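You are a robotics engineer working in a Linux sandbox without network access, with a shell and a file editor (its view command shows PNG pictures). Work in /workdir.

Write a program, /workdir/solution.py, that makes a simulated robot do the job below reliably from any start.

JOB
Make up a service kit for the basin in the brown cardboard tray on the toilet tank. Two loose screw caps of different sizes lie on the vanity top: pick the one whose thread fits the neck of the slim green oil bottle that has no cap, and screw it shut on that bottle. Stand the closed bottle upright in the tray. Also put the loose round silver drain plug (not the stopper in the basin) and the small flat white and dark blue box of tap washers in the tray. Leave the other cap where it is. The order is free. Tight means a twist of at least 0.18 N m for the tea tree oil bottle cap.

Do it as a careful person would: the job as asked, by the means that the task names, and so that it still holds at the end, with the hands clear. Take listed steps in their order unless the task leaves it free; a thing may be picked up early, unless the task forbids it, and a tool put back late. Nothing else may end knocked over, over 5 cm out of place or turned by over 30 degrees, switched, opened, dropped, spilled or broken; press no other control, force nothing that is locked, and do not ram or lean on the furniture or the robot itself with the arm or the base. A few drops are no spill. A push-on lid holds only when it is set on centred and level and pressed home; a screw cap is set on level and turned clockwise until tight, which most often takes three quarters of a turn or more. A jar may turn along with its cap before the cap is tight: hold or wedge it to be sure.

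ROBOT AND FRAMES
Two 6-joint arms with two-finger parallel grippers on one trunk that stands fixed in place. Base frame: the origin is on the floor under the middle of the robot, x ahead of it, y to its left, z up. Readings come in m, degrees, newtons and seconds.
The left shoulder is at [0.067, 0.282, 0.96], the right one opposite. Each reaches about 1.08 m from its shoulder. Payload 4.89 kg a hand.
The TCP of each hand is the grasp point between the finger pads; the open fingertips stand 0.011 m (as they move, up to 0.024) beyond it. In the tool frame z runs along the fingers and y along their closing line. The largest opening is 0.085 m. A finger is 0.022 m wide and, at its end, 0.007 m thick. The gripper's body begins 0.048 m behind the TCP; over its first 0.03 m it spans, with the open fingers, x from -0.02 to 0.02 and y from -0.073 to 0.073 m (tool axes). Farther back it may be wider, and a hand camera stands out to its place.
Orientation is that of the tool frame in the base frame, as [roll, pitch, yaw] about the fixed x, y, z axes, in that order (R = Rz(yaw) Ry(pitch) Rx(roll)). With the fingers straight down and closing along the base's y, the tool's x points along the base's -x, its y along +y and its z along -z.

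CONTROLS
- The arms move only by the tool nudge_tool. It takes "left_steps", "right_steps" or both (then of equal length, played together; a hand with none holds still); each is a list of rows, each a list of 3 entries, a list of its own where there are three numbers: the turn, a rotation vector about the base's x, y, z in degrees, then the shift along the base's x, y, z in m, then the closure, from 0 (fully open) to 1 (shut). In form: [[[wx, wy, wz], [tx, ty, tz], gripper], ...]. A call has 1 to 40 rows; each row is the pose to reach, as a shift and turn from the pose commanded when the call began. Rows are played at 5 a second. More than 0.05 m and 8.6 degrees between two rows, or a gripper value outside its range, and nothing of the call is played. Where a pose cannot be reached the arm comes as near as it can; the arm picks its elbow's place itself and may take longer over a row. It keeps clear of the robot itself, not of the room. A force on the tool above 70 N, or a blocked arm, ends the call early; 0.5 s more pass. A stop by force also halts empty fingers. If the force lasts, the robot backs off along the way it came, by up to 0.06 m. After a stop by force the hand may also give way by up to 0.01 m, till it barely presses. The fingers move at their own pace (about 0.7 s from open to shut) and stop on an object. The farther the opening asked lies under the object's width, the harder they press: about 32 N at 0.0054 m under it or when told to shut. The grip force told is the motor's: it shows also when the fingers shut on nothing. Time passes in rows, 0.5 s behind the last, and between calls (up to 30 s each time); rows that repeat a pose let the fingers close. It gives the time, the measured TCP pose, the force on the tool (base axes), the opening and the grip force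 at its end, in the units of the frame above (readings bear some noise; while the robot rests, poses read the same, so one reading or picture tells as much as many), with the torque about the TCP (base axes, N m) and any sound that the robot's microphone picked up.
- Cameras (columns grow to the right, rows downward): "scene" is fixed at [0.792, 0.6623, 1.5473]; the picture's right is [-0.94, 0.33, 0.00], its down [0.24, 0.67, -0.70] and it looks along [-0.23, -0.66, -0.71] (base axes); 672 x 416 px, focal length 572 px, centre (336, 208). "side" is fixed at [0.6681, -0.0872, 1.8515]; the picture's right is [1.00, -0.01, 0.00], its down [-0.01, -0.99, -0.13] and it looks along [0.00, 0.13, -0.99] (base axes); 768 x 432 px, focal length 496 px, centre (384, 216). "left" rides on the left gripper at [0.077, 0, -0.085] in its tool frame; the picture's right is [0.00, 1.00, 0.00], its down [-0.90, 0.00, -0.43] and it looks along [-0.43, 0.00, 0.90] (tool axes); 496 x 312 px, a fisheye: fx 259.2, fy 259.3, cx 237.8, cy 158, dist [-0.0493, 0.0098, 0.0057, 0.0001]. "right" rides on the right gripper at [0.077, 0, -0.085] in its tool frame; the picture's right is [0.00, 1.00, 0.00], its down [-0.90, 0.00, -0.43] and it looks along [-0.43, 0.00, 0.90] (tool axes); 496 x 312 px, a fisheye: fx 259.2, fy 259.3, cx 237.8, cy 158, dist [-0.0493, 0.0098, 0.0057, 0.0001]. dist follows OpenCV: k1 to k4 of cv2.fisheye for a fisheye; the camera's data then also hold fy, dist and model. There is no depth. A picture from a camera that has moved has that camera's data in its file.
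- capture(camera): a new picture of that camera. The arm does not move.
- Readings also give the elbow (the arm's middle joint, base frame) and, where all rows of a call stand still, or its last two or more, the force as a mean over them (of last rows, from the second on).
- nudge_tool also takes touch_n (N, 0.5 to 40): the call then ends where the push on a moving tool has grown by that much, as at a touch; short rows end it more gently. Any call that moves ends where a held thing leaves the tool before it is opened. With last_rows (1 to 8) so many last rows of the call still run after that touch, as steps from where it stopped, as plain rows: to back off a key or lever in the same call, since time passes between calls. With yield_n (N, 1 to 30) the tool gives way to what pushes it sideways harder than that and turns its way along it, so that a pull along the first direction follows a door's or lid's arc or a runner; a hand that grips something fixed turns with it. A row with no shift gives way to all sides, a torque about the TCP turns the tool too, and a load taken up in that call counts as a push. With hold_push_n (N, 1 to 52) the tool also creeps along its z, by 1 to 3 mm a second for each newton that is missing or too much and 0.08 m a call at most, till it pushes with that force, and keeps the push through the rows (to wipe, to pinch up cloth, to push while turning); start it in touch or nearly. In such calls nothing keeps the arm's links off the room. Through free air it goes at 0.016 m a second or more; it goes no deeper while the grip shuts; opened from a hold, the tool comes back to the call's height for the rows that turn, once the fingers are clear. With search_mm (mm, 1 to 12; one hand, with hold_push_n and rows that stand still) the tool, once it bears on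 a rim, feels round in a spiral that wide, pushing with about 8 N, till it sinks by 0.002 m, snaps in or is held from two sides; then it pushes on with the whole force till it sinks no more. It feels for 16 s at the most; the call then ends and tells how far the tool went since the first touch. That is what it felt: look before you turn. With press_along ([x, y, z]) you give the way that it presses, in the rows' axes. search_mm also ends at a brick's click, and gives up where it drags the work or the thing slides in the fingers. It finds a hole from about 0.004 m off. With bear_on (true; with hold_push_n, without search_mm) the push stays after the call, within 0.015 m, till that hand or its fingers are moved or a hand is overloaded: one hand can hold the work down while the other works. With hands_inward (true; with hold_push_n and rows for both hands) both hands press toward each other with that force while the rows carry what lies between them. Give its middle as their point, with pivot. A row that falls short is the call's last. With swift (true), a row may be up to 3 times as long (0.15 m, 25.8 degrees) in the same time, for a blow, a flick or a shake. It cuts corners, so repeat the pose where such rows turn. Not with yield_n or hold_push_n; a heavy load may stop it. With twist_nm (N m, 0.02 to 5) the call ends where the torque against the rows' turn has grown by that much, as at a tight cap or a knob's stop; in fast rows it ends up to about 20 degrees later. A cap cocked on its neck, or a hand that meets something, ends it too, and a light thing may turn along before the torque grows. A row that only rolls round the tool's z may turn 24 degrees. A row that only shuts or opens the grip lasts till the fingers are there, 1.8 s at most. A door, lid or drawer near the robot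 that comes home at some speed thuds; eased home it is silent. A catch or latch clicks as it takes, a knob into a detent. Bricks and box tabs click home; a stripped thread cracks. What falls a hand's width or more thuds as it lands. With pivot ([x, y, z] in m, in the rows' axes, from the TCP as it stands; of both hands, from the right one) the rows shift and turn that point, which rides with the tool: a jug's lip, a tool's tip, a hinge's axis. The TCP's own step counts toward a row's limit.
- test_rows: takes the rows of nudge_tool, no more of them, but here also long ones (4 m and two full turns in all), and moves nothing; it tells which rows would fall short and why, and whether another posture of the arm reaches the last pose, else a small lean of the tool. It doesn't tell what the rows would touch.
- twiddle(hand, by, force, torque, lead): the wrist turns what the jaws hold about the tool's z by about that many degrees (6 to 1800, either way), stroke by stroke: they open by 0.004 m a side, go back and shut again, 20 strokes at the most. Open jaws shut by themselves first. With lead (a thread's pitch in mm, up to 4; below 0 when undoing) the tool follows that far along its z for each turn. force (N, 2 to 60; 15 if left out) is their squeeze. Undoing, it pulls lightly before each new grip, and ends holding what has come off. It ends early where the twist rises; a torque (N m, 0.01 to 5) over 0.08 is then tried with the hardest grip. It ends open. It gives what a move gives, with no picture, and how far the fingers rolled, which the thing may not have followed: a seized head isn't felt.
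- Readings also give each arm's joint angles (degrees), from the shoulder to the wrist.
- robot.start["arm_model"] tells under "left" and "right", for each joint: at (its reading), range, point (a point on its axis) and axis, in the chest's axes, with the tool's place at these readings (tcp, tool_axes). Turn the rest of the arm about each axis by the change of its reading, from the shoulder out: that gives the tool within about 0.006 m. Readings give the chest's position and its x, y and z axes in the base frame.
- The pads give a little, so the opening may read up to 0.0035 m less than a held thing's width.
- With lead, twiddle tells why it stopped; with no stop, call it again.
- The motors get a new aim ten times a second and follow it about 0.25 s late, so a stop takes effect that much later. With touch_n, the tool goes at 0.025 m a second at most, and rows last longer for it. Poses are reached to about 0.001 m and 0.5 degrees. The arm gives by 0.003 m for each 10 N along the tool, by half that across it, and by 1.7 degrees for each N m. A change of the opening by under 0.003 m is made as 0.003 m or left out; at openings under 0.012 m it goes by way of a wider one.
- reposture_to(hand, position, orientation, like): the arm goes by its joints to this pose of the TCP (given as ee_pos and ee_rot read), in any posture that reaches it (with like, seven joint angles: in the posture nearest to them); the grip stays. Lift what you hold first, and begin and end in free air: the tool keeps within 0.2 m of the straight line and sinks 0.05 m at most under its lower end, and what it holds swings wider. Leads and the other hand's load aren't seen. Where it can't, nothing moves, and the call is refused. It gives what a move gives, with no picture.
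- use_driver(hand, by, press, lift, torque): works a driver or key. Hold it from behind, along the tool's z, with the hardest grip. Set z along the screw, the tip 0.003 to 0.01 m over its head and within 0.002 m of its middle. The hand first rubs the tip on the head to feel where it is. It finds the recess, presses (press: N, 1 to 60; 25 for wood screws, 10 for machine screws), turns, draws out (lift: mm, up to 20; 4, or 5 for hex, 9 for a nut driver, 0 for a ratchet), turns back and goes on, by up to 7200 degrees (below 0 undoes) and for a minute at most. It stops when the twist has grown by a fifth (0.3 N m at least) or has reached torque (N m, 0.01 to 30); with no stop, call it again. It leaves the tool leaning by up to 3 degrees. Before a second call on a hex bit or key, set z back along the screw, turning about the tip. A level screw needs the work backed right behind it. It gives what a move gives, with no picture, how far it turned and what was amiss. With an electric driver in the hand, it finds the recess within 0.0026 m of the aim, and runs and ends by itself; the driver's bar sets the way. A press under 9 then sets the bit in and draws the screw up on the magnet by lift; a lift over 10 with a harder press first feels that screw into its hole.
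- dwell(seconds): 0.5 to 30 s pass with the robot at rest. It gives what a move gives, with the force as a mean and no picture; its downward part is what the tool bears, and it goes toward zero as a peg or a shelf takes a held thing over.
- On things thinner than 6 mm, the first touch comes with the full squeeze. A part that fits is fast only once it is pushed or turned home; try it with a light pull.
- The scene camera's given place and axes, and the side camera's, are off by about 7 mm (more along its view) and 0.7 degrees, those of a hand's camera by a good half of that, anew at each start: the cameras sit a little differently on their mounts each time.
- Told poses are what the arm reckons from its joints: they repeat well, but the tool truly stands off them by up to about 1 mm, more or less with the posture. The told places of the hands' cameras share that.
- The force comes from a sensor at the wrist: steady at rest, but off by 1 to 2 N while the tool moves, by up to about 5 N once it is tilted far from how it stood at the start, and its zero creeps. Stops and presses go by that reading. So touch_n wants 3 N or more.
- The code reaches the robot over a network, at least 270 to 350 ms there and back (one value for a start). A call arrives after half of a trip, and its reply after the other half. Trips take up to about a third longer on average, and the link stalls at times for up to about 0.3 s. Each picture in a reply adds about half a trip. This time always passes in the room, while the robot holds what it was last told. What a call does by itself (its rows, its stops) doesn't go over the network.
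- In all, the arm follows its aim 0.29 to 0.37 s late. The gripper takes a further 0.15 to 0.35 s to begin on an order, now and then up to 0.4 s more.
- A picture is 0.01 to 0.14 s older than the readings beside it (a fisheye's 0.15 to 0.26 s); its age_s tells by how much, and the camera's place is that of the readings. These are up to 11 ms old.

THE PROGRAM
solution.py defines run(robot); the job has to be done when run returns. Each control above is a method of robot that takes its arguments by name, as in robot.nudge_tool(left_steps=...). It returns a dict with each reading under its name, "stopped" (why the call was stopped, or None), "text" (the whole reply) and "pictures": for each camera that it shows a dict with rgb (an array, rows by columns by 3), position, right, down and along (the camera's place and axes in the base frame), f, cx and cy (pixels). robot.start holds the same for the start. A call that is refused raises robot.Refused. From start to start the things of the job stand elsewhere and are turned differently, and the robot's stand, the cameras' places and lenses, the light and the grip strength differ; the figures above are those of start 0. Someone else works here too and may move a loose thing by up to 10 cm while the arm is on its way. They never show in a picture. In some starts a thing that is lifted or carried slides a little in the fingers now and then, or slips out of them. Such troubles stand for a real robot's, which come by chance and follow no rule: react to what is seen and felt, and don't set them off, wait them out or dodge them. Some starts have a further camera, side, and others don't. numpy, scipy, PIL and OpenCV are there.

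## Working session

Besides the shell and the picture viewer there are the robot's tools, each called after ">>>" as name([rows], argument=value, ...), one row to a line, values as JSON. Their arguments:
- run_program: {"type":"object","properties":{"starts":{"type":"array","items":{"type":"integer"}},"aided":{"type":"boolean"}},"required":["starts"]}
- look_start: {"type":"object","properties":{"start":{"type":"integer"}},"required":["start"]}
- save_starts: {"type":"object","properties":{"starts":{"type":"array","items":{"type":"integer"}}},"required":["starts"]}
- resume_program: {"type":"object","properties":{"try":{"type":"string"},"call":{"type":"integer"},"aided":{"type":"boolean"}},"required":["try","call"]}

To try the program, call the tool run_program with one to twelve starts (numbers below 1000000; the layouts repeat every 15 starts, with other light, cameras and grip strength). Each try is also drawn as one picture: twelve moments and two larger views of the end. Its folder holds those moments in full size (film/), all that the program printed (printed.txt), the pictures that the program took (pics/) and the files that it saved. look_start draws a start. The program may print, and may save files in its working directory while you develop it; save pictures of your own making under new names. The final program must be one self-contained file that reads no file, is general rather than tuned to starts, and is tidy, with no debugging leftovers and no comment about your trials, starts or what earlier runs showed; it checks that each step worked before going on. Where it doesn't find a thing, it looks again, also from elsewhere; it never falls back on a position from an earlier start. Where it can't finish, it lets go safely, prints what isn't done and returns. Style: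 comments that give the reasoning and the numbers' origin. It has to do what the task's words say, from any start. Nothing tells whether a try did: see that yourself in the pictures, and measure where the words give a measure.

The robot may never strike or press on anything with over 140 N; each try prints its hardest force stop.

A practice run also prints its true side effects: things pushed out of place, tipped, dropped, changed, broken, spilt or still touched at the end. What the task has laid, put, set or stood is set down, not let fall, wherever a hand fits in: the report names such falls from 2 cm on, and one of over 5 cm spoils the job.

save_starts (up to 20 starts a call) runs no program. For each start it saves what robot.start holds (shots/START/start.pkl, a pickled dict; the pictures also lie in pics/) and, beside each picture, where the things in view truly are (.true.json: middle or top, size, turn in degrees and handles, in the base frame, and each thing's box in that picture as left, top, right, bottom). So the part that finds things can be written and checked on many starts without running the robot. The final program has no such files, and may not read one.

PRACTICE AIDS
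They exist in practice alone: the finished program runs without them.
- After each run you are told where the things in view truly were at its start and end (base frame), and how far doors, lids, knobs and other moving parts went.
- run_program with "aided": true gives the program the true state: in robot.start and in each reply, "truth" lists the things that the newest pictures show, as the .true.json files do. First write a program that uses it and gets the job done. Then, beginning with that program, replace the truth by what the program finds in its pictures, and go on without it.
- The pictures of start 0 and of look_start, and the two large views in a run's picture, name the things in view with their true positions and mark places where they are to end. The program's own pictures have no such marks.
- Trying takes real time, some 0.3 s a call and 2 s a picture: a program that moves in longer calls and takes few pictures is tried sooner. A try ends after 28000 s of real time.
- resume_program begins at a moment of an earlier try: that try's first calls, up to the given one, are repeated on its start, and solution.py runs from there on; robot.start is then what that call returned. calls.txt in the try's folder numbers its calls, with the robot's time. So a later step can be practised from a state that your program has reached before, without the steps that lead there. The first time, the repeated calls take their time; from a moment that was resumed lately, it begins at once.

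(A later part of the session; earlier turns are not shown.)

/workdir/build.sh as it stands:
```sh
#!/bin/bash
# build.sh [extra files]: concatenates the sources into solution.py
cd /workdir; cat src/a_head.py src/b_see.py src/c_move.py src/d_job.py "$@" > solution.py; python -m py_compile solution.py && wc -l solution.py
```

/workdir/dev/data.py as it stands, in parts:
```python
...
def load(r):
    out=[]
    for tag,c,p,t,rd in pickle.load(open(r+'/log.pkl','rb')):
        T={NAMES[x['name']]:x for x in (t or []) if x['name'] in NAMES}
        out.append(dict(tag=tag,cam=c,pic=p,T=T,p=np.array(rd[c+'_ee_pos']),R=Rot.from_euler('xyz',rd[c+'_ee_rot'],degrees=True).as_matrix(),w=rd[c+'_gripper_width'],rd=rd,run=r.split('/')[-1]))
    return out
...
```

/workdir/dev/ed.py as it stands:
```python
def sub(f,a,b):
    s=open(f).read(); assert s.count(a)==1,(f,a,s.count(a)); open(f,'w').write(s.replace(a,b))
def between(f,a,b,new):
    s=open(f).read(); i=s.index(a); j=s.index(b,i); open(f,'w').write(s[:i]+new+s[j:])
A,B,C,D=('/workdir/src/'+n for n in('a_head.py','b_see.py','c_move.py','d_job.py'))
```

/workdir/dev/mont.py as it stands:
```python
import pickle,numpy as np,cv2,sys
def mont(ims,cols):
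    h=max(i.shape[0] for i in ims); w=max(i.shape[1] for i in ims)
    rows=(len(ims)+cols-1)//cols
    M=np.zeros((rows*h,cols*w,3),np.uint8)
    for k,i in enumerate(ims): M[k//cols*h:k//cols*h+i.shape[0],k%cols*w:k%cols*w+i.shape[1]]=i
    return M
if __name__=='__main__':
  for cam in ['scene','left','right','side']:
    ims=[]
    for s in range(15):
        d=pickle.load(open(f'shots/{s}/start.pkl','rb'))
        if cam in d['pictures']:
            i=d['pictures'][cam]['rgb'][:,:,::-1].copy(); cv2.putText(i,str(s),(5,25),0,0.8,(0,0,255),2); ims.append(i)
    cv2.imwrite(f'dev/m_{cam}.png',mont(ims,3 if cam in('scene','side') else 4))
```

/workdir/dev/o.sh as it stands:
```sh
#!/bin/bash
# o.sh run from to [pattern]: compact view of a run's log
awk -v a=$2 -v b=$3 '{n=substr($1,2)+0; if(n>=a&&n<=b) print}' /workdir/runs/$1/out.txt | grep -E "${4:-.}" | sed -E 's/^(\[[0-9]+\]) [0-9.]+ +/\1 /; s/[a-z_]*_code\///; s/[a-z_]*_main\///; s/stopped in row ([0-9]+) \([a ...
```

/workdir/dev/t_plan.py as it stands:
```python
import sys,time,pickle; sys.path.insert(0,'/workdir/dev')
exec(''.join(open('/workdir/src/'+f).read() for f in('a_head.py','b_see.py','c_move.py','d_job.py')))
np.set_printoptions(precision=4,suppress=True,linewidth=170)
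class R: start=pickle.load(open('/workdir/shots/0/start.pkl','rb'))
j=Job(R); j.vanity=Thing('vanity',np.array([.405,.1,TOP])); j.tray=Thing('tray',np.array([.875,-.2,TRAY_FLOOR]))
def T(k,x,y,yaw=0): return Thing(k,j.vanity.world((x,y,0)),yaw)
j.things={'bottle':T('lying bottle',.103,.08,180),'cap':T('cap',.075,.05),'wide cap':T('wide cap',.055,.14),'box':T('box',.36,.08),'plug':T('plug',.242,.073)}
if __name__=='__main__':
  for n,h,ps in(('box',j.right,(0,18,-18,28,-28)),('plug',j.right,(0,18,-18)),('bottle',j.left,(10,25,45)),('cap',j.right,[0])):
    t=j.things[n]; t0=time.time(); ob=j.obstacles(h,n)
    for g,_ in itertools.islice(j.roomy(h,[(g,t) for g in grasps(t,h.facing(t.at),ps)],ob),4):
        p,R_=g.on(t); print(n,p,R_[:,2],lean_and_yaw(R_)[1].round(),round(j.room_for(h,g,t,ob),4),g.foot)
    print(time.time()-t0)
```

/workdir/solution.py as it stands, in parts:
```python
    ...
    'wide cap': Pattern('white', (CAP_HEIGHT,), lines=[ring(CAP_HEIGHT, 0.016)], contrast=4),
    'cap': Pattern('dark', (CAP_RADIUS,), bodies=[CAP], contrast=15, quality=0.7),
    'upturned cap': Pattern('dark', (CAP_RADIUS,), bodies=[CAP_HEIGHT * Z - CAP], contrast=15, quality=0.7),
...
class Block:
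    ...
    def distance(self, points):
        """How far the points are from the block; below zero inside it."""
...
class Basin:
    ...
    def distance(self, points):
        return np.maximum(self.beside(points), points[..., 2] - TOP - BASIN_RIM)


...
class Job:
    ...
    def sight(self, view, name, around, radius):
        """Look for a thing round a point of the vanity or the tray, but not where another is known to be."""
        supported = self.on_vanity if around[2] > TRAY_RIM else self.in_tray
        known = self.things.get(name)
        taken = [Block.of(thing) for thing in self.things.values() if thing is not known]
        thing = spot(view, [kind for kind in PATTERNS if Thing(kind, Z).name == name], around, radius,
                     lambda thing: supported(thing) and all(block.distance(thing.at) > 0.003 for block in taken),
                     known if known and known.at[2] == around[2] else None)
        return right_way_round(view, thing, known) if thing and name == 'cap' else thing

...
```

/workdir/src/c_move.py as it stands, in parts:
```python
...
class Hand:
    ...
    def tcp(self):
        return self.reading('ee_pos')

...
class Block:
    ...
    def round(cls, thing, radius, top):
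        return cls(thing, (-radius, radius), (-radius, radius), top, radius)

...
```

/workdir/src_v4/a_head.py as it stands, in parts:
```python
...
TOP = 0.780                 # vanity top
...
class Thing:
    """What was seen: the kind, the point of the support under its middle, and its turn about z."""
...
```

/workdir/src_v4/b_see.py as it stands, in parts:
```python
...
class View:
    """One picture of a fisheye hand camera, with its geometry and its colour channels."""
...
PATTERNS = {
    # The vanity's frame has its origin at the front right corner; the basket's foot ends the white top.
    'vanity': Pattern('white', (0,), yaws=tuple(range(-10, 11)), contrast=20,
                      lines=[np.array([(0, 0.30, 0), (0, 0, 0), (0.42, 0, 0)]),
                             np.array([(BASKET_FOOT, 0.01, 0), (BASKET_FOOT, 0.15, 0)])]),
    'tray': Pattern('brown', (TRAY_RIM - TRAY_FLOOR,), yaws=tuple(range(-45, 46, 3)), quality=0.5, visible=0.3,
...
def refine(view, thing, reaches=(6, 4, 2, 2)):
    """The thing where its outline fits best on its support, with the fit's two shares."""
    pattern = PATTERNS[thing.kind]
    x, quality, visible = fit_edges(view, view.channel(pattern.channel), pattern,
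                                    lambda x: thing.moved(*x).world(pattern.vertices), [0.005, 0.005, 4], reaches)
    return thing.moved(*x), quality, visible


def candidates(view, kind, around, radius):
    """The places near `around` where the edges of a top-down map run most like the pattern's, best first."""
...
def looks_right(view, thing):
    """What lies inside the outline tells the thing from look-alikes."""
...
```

```bash
cd /workdir && W=200 dev/o.sh 031_start0 30 62; echo; W=200 dev/o.sh 031_start2 34 90 'spot|PRINT|test|pic'; echo;  W=200 dev/o.sh 031_start4 30 100 'spot|PRINT|test|pic'
```

```text
[30] r periment/bring/approach/get_to n23  p[0.8776,-0.2857,0.7908] r[-179.9,0.3,-179.7] w0.0198 F[0.2,-0.1,-0.5] Tz-0.01 j-0.2 
[31] pic#8 right experiment
[31] spot tray: tray [0.8736,-0.1994,0.723] 1 q[0.93,0.74] err[-1.4,0.6]
[32] r experiment/set_down/feel n13 ['touch_n'] p[0.8777,-0.2854,0.7617] r[-179.9,0.2,-179.7] w0.0198 F[-0.1,0.3,1.6] Tz0.01 j-0.2 STOP8 touch
[33] r ment/set_down/release/set_jaws n1  p[0.8777,-0.2854,0.7616] r[-179.9,0.2,-179.7] w0.0269 F[0.2,0.1,0.2] Tz0.01 j-0.2 
[34] r ment/set_down/release/set_jaws n1  p[0.8777,-0.2854,0.7617] r[-179.9,0.2,-179.7] w0.0403 F[-0.1,-0.4,0.1] Tz0.01 j-0.2 
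[35] r experiment/set_down/release n4  p[0.8776,-0.2857,0.8064] r[-179.9,0.3,-179.7] w0.0406 F[0.4,-0.2,-0.6] Tz0.0 j-0.2 
[36] pic#9 right experiment/set_down/see_again
[36] spot plug: plug [0.8784,-0.2856,0.723] 1 q[0.81,0.99] err[0.4,0.4]
[38] r experiment/stage/find/get_to n25  p[0.5223,0.1594,1.0201] r[180.0,-0.2,-170.1] w0.0851 F[0.1,-0.8,-0.4] Tz-0.01 j31.0 
[39] pic#10 right experiment/stage/find
[39] spot lying bottle: lying bottle [0.5068,0.1792,0.78] -179 q[0.84,1.0] err[-1.2,-0.8]
[39] spot box: box [0.7643,0.1818,0.78] 1 q[0.98,1.0] err[-0.7,1.8]
[39] spot wide cap: wide cap [0.4572,0.2387,0.78] -0 q[1.0,1.0] err[-2.8,-1.3]
[39] spot cap: cap [0.4792,0.1491,0.78] -0 q[1.0,1.0] err[-0.8,-0.9]
[40] r riment/stage/take/aim/set_jaws n1  p[0.5223,0.1593,1.0202] r[180.0,-0.2,-170.1] w0.0403 F[0.2,-0.1,0.1] Tz-0.01 j31.0 
[42] r stage/take/aim/approach/get_to n12  p[0.4787,0.149,0.8529] r[179.9,0.4,-92.2] w0.0403 F[0.2,-0.1,0.7] Tz0.01 j-45.2 
[43] pic#11 right iment/stage/take/aim/see_again
[43] spot cap: None
[43] PRINT Setback: the cap is not where it should be.
[45] r experiment/let_go/rest/get_to n17  p[0.5198,-0.1993,1.05] r[-179.9,-0.1,-179.9] w0.0403 F[0.2,0.0,-0.4] Tz-0.01 j10.4 
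[47] r experiment/stage/find/get_to n15  p[0.5218,0.1595,1.0199] r[-179.9,0.1,-170.2] w0.0851 F[0.1,-0.3,0.1] Tz0.01 j31.3 
[48] pic#12 right experiment/stage/find
[48] spot lying bottle: lying bottle [0.5068,0.1796,0.78] -179 q[0.84,1.0] err[-1.2,-0.4]
[48] spot box: box [0.7648,0.1825,0.78] 1 q[0.99,1.0] err[-0.2,2.5]
[48] spot wide cap: wide cap [0.4572,0.2393,0.78] -0 q[0.92,1.0] err[-2.8,-0.7]
[48] spot cap: cap [0.4794,0.1496,0.78] -0 q[1.0,1.0] err[-0.6,-0.4]
[49] r riment/stage/take/aim/set_jaws n1  p[0.5221,0.1591,1.02] r[180.0,0.1,-170.2] w0.04 F[0.2,-0.2,-0.2] Tz0.0 j31.2 
[51] r stage/take/aim/approach/get_to n12  p[0.4799,0.1497,0.853] r[179.8,-0.3,-92.1] w0.04 F[0.2,-0.6,0.8] Tz0.0 j-45.1 
[52] pic#13 right iment/stage/take/aim/see_again
[52] spot cap: None
[52] PRINT Setback: the cap is not where it should be.
[54] r experiment/let_go/rest/get_to n17  p[0.5197,-0.1999,1.0502] r[179.9,0.1,179.9] w0.04 F[0.3,0.4,-0.2] Tz-0.01 j10.4 
[56] r experiment/stage/find/get_to n15  p[0.522,0.1587,1.02] r[-179.6,-0.1,-169.9] w0.0851 F[-0.1,-0.1,-0.2] Tz0.0 j30.9 
[57] pic#14 right experiment/stage/find
[57] spot lying bottle: lying bottle [0.5065,0.1794,0.78] -179 q[0.84,1.0] err[-1.5,-0.6]
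[57] spot box: box [0.7645,0.1826,0.78] 1 q[0.98,1.0] err[-0.5,2.6]
[57] spot wide cap: wide cap [0.4568,0.2382,0.78] -0 q[0.92,1.0] err[-3.2,-1.8]
[57] spot cap: cap [0.4791,0.1491,0.78] -0 q[1.0,1.0] err[-0.9,-0.9]
[58] r riment/stage/take/aim/set_jaws n1  p[0.5221,0.1587,1.0198] r[-179.7,-0.1,-169.9] w0.0403 F[0.1,0.1,-0.2] Tz0.0 j30.9 
[60] r stage/take/aim/approach/get_to n12  p[0.4787,0.1493,0.8533] r[179.9,0.1,-92.3] w0.0403 F[0.0,0.8,0.2] Tz-0.01 j-45.0 
[61] pic#15 right iment/stage/take/aim/see_again
[61] spot cap: None
[61] PRINT Setback: the cap is not where it should be.

[36] pic#9 right experiment/set_down/see_again
[36] spot plug: plug [0.8275,-0.3376,0.723] 0 q[0.88,0.99] err[0.5,0.4]
[39] pic#10 right experiment/stage/find
[39] spot lying bottle: lying bottle [0.4574,0.1304,0.78] 180 q[0.83,1.0] err[-0.6,0.4]
[39] spot box: box [0.7165,0.1285,0.78] -0 q[0.98,1.0] err[1.5,-1.5]
[39] spot wide cap: wide cap [0.4098,0.191,0.78] -0 q[1.0,1.0] err[-0.2,1.0]
[39] spot cap: cap [0.4294,0.1006,0.78] 0 q[1.0,1.0] err[-0.6,0.6]
[43] pic#11 right iment/stage/take/aim/see_again
[43] spot cap: None
[43] PRINT Setback: the cap is not where it should be.
[48] pic#12 right experiment/stage/find
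[48] spot lying bottle: lying bottle [0.4575,0.1306,0.78] 180 q[0.84,1.0] err[-0.5,0.6]
[48] spot box: box [0.717,0.1286,0.78] -0 q[0.97,1.0] err[2.0,-1.4]
[48] spot wide cap: wide cap [0.4099,0.1914,0.78] 0 q[0.98,1.0] err[-0.1,1.4]
[48] spot cap: cap [0.4296,0.1007,0.78] 0 q[1.0,1.0] err[-0.4,0.7]
[52] pic#13 right iment/stage/take/aim/see_again
[52] spot cap: cap [0.4301,0.1011,0.78] 0 q[0.74,1.0] err[0.1,1.1]
[55] pic#14 right experiment/stage/take
[64] pic#15 right iment/stage/set_down/see_again
[64] spot cap: cap [0.5059,0.1989,0.78] -0 q[1.0,1.0] err[-0.1,0.9]
[64] PRINT STAGE cap at [0.15024174 0.15001818 0.        ]
[72] pic#16 left /tip_bottle/take/aim/see_again
[72] spot lying bottle: lying bottle [0.4578,0.1303,0.78] 180 q[0.78,1.0] err[-0.2,0.3]
[75] pic#17 left e/stand_bottle/tip_bottle/take
[81] pic#18 left and_bottle/tip_bottle/set_down
[87] pic#19 left /tip_bottle/set_down/see_again
[87] spot lying bottle: bottle [0.4498,0.2694,0.78] -1 q[0.76,0.67] err[-3.2,0.4]
[88] test left hand would fall short: row 1,2,3 (row 1: the arm would meet the robot's body; short by 0.021 m and 2.0 degrees; another posture of the arm reaches the la
[88] PRINT Setback: there is no room for the left hand.

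[31] pic#8 right experiment
[31] spot tray: tray [0.8756,-0.2494,0.723] -0 q[0.76,0.74] err[0.6,0.6]
[36] pic#9 right experiment/set_down/see_again
[36] spot plug: plug [0.8781,-0.3364,0.723] 1 q[0.88,1.0] err[1.1,0.6]
[39] pic#10 right experiment/stage/find
[39] spot lying bottle: lying bottle [0.509,0.1315,0.78] 180 q[0.86,1.0] err[1.0,1.5]
[39] spot box: box [0.7685,0.1297,0.78] -1 q[0.98,1.0] err[3.5,-0.3]
[39] spot wide cap: wide cap [0.4607,0.1914,0.78] 0 q[1.0,1.0] err[0.7,1.4]
[39] spot cap: cap [0.4812,0.1016,0.78] 0 q[1.0,1.0] err[1.2,1.6]
[40] PRINT Setback: there is no room for the right hand.
[45] pic#11 right experiment/stage/find
[45] spot lying bottle: lying bottle [0.5087,0.1315,0.78] 180 q[0.84,1.0] err[0.7,1.5]
[45] spot box: box [0.7679,0.1297,0.78] -1 q[0.99,1.0] err[2.9,-0.3]
[45] spot wide cap: wide cap [0.4601,0.1909,0.78] 0 q[0.85,1.0] err[0.1,0.9]
[45] spot cap: cap [0.4808,0.1015,0.78] 0 q[1.0,1.0] err[0.8,1.5]
[46] PRINT Setback: there is no room for the right hand.
[51] pic#12 right experiment/stage/find
[51] spot lying bottle: lying bottle [0.5088,0.1315,0.78] 180 q[0.86,1.0] err[0.8,1.5]
[51] spot box: box [0.768,0.1295,0.78] -1 q[0.99,1.0] err[3.0,-0.5]
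[51] spot wide cap: wide cap [0.4611,0.1921,0.78] 0 q[1.0,1.0] err[1.1,2.1]
[51] spot cap: cap [0.481,0.1016,0.78] 0 q[1.0,1.0] err[1.0,1.6]
[55] pic#13 right iment/stage/take/aim/see_again
[55] spot cap: None
[55] PRINT Setback: the cap is not where it should be.
[60] pic#14 right experiment/stage/find
[60] spot lying bottle: lying bottle [0.5088,0.1312,0.78] 180 q[0.86,1.0] err[0.8,1.2]
[60] spot box: box [0.7684,0.1295,0.78] -1 q[0.97,1.0] err[3.4,-0.5]
[60] spot wide cap: wide cap [0.4601,0.1915,0.78] -0 q[0.92,1.0] err[0.1,1.5]
[60] spot cap: cap [0.4809,0.1013,0.78] 0 q[1.0,1.0] err[0.9,1.3]
[64] pic#15 right iment/stage/take/aim/see_again
[64] spot cap: None
[64] PRINT Setback: the cap is not where it should be.
[69] pic#16 right experiment/stage/find
[69] spot lying bottle: lying bottle [0.509,0.1314,0.78] 180 q[0.85,1.0] err[1.0,1.4]
[69] spot box: box [0.7685,0.1298,0.78] -1 q[0.98,1.0] err[3.5,-0.2]
[69] spot wide cap: wide cap [0.4604,0.1916,0.78] 0 q[1.0,1.0] err[0.4,1.6]
[69] spot cap: cap [0.481,0.1014,0.78] 0 q[1.0,1.0] err[1.0,1.4]
[73] pic#17 right iment/stage/take/aim/see_again
[73] spot cap: cap [0.48,0.1008,0.78] -0 q[0.69,1.0] err[0.0,0.8]
[76] pic#18 right experiment/stage/take
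[85] pic#19 right iment/stage/set_down/see_again
[85] spot cap: cap [0.586,0.2203,0.78] 0 q[1.0,1.0] err[-0.0,0.3]
[85] PRINT STAGE cap at [0.18140233 0.1700733  0.        ]
[92] pic#20 left /tip_bottle/take/aim/see_again
[92] spot lying bottle: lying bottle [0.5097,0.1298,0.78] -180 q[0.79,1.0] err[1.7,-0.2]
[95] pic#21 left e/stand_bottle/tip_bottle/take
[97] PRINT Setback: the bottle slipped out.
```

```bash
cd /workdir/dev && python showlog.py ../runs/031_start0/log.pkl 11 2 1; cat showlog.py
```

```text
import pickle,sys,cv2,numpy as np
from mont import mont
L=pickle.load(open(sys.argv[1],'rb'))
sel=sys.argv[2].split(',') ; sc=float(sys.argv[3]); cols=int(sys.argv[4])
ims=[]
for k,(tag,c,p,t,r) in enumerate(L):
    if tag in sel or str(k) in sel:
        i=cv2.resize(p['rgb'][:,:,::-1],None,fx=sc,fy=sc,interpolation=cv2.INTER_CUBIC); cv2.putText(i,f'{k} {tag}',(5,25),0,0.8,(0,0,255),2); ims.append(i)
cv2.imwrite('/workdir/dev/v.png',mont(ims,cols))
```

View /workdir/dev/v.png

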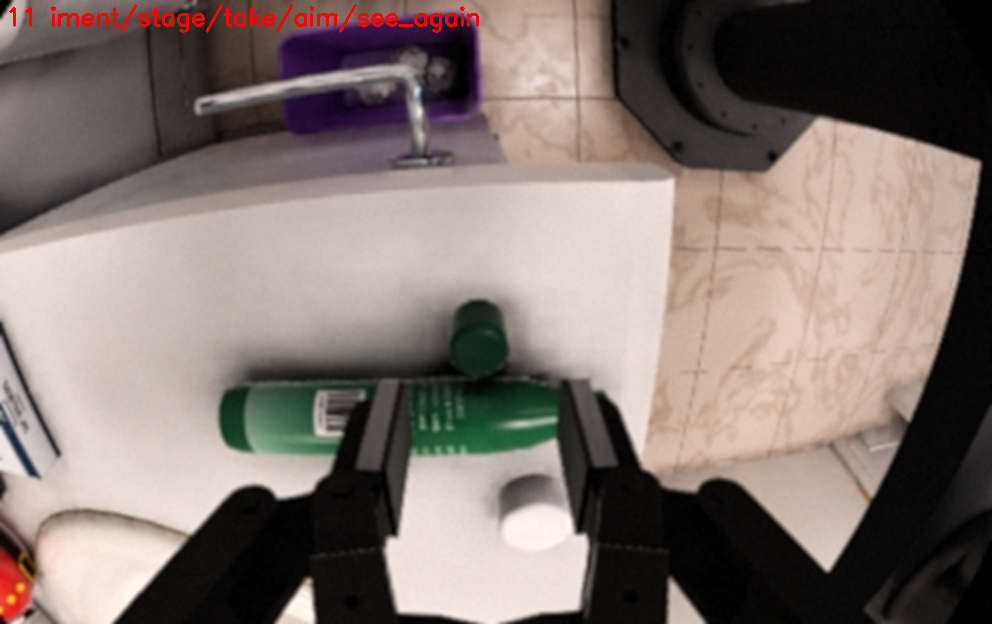

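```bash
cd /workdir/dev && cat > t_capq.py <<'E'
exec(open('/workdir/dev/t_plan.py').read().split("if __name__")[0])
import re,glob
def mounts(run):
    m={}
    side=None
    for l in open(run+'/out.txt'):
        x=re.search(r'pic#\d+ (\w+)',l)
        if x: side=x.group(1)
        x=re.search(r'mount (\[.*\]) q',l)
        if x: m[side]=np.array(eval(x.group(1)))/1000
    return m
def views(run):
    m=mounts(run)
    for k,(tag,c,p,t,r) in enumerate(pickle.load(open(run+'/log.pkl','rb'))):
        tool=Rotation.from_euler('xyz',r[c+'_ee_rot'],degrees=True).as_matrix()
        yield k,tag,c,View(p,np.array(r[c+'_ee_pos']),tool,r[c+'_gripper_width'],m.get(c,0*Z)),{x['name']:x for x in t or []}
if __name__=='__main__':
  for run,ks in(('031_start0',(11,13)),('031_start2',(11,13)),('031_start4',(13,15,17))):
    for k,tag,c,v,t in views('/workdir/runs/'+run):
        if k in ks:
            cap=Thing('cap',np.r_[t['tea tree oil bottle cap']['centre'][:2],TOP]); f,q,vis=refine(v,cap)
            print(run,k,round(q,2),vis,(f.at-cap.at)*1000,looks_right(v,f))
  # false positives with a low threshold
  for kind in('cap','upturned cap','lying cap'): PATTERNS[kind].quality=0.5
  n=0
  for run in sorted(glob.glob('/workdir/runs/029_*'))[:8]:
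    for k,tag,c,v,t in views(run):
        if ('find' in tag or 'see_again' in tag) and 'vanity' not in tag and 'tea tree oil bottle' in t and v.tcp[1]>-0.05:
            b=t['tea tree oil bottle']['centre']; tr=t.get('tea tree oil bottle cap')
            around=np.r_[b[:2],TOP]
            for kind in('cap','lying cap'):
              for g,l in candidates(v,kind,around,0.15)[:6]:
                f,q,vis=refine(v,g)
                if q>0.5 and vis>0.5 and looks_right(v,f) and (tr is None or np.linalg.norm(f.at[:2]-tr['centre'][:2])>0.006):
                    print(run[-12:],k,tag,kind,round(q,2),'from bottle',(f.at-around)[:2].round(3))
            n+=1
  print(n)
E
time python t_capq.py
```

```text
031_start0 11 0.57 1.0 [0.1998 0.0527 0.    ] True
031_start0 13 0.58 1.0 [0.077  0.2246 0.    ] True
031_start2 11 0.7 1.0 [0.1823 1.5524 0.    ] True
031_start2 13 0.74 1.0 [0.1266 1.1877 0.    ] True
031_start4 13 0.66 1.0 [-0.0197  0.5981  0.    ] True
031_start4 15 0.7 1.0 [0.086  0.5169 0.    ] True
031_start4 17 0.71 1.0 [0.0293 0.8452 0.    ] True
029_start120 12 find lying cap 0.56 from bottle [0.07  0.005]
029_start121 6 take/aim/see_again lying cap 0.52 from bottle [0.072 0.002]
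029_start121 11 take/aim/see_again cap 0.56 from bottle [ 0.073 -0.   ]
029_start121 15 /tip_bottle/take/aim/see_again cap 0.54 from bottle [0.072 0.002]
029_start121 18 hold_bottle/stand_bottle/find lying cap 0.51 from bottle [-0.066 -0.004]
029_start122 10 find lying cap 0.52 from bottle [0.069 0.003]
029_start122 11 take/aim/see_again cap 0.53 from bottle [0.072 0.002]
029_start122 11 take/aim/see_again lying cap 0.56 from bottle [0.073 0.002]
029_start123 12 find lying cap 0.65 from bottle [0.068 0.003]
029_start123 13 take/aim/see_again cap 1.0 from bottle [-0.035 -0.03 ]
029_start123 13 take/aim/see_again cap 1.0 from bottle [-0.035 -0.03 ]
029_start123 13 take/aim/see_again cap 1.0 from bottle [-0.035 -0.03 ]
029_start123 13 take/aim/see_again lying cap 0.78 from bottle [-0.036 -0.03 ]
029_start123 13 take/aim/see_again lying cap 0.92 from bottle [-0.034 -0.03 ]
029_start123 13 take/aim/see_again lying cap 0.74 from bottle [-0.027 -0.029]
029_start123 13 take/aim/see_again lying cap 0.51 from bottle [0.053 0.005]
029_start124 10 find lying cap 0.56 from bottle [0.071 0.003]
029_start125 11 take/aim/see_again lying cap 0.75 from bottle [0.076 0.003]
029_start126 10 find cap 0.51 from bottle [0.069 0.004]
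029_start126 10 find lying cap 0.69 from bottle [0.069 0.004]
029_start126 11 take/aim/see_again lying cap 0.53 from bottle [ 0.057 -0.005]
029_start127 5 find lying cap 0.52 from bottle [ 0.005 -0.005]
029_start127 11 take/aim/see_again cap 0.54 from bottle [ 0.073 -0.003]
029_start127 11 take/aim/see_again lying cap 0.69 from bottle [0.078 0.003]
77
real	0m7.975s
user	0m7.998s
sys	0m0.132s
```

```bash
cd /workdir/dev && python - <<'E'
from ed import *
s=open(B).read()
print(s.count('quality=0.7'))
s=s.replace('quality=0.7','quality=0.55'); open(B,'w').write(s)
sub(D,'block.distance(thing.at) > 0.003 for block in taken','block.distance(thing.at) > 0.007 for block in taken')
E
cd .. && ./build.sh && awk 'length>120' solution.py; python -m pyflakes solution.py 2>/dev/null; grep -n "quality=0.55" solution.py
```

```text
3
1527 solution.py
307:    'cap': Pattern('dark', (CAP_RADIUS,), bodies=[CAP], contrast=15, quality=0.55),
308:    'upturned cap': Pattern('dark', (CAP_RADIUS,), bodies=[CAP_HEIGHT * Z - CAP], contrast=15, quality=0.55),
310:                         quality=0.55, yaws=tuple(range(-90, 90, 15))),
```

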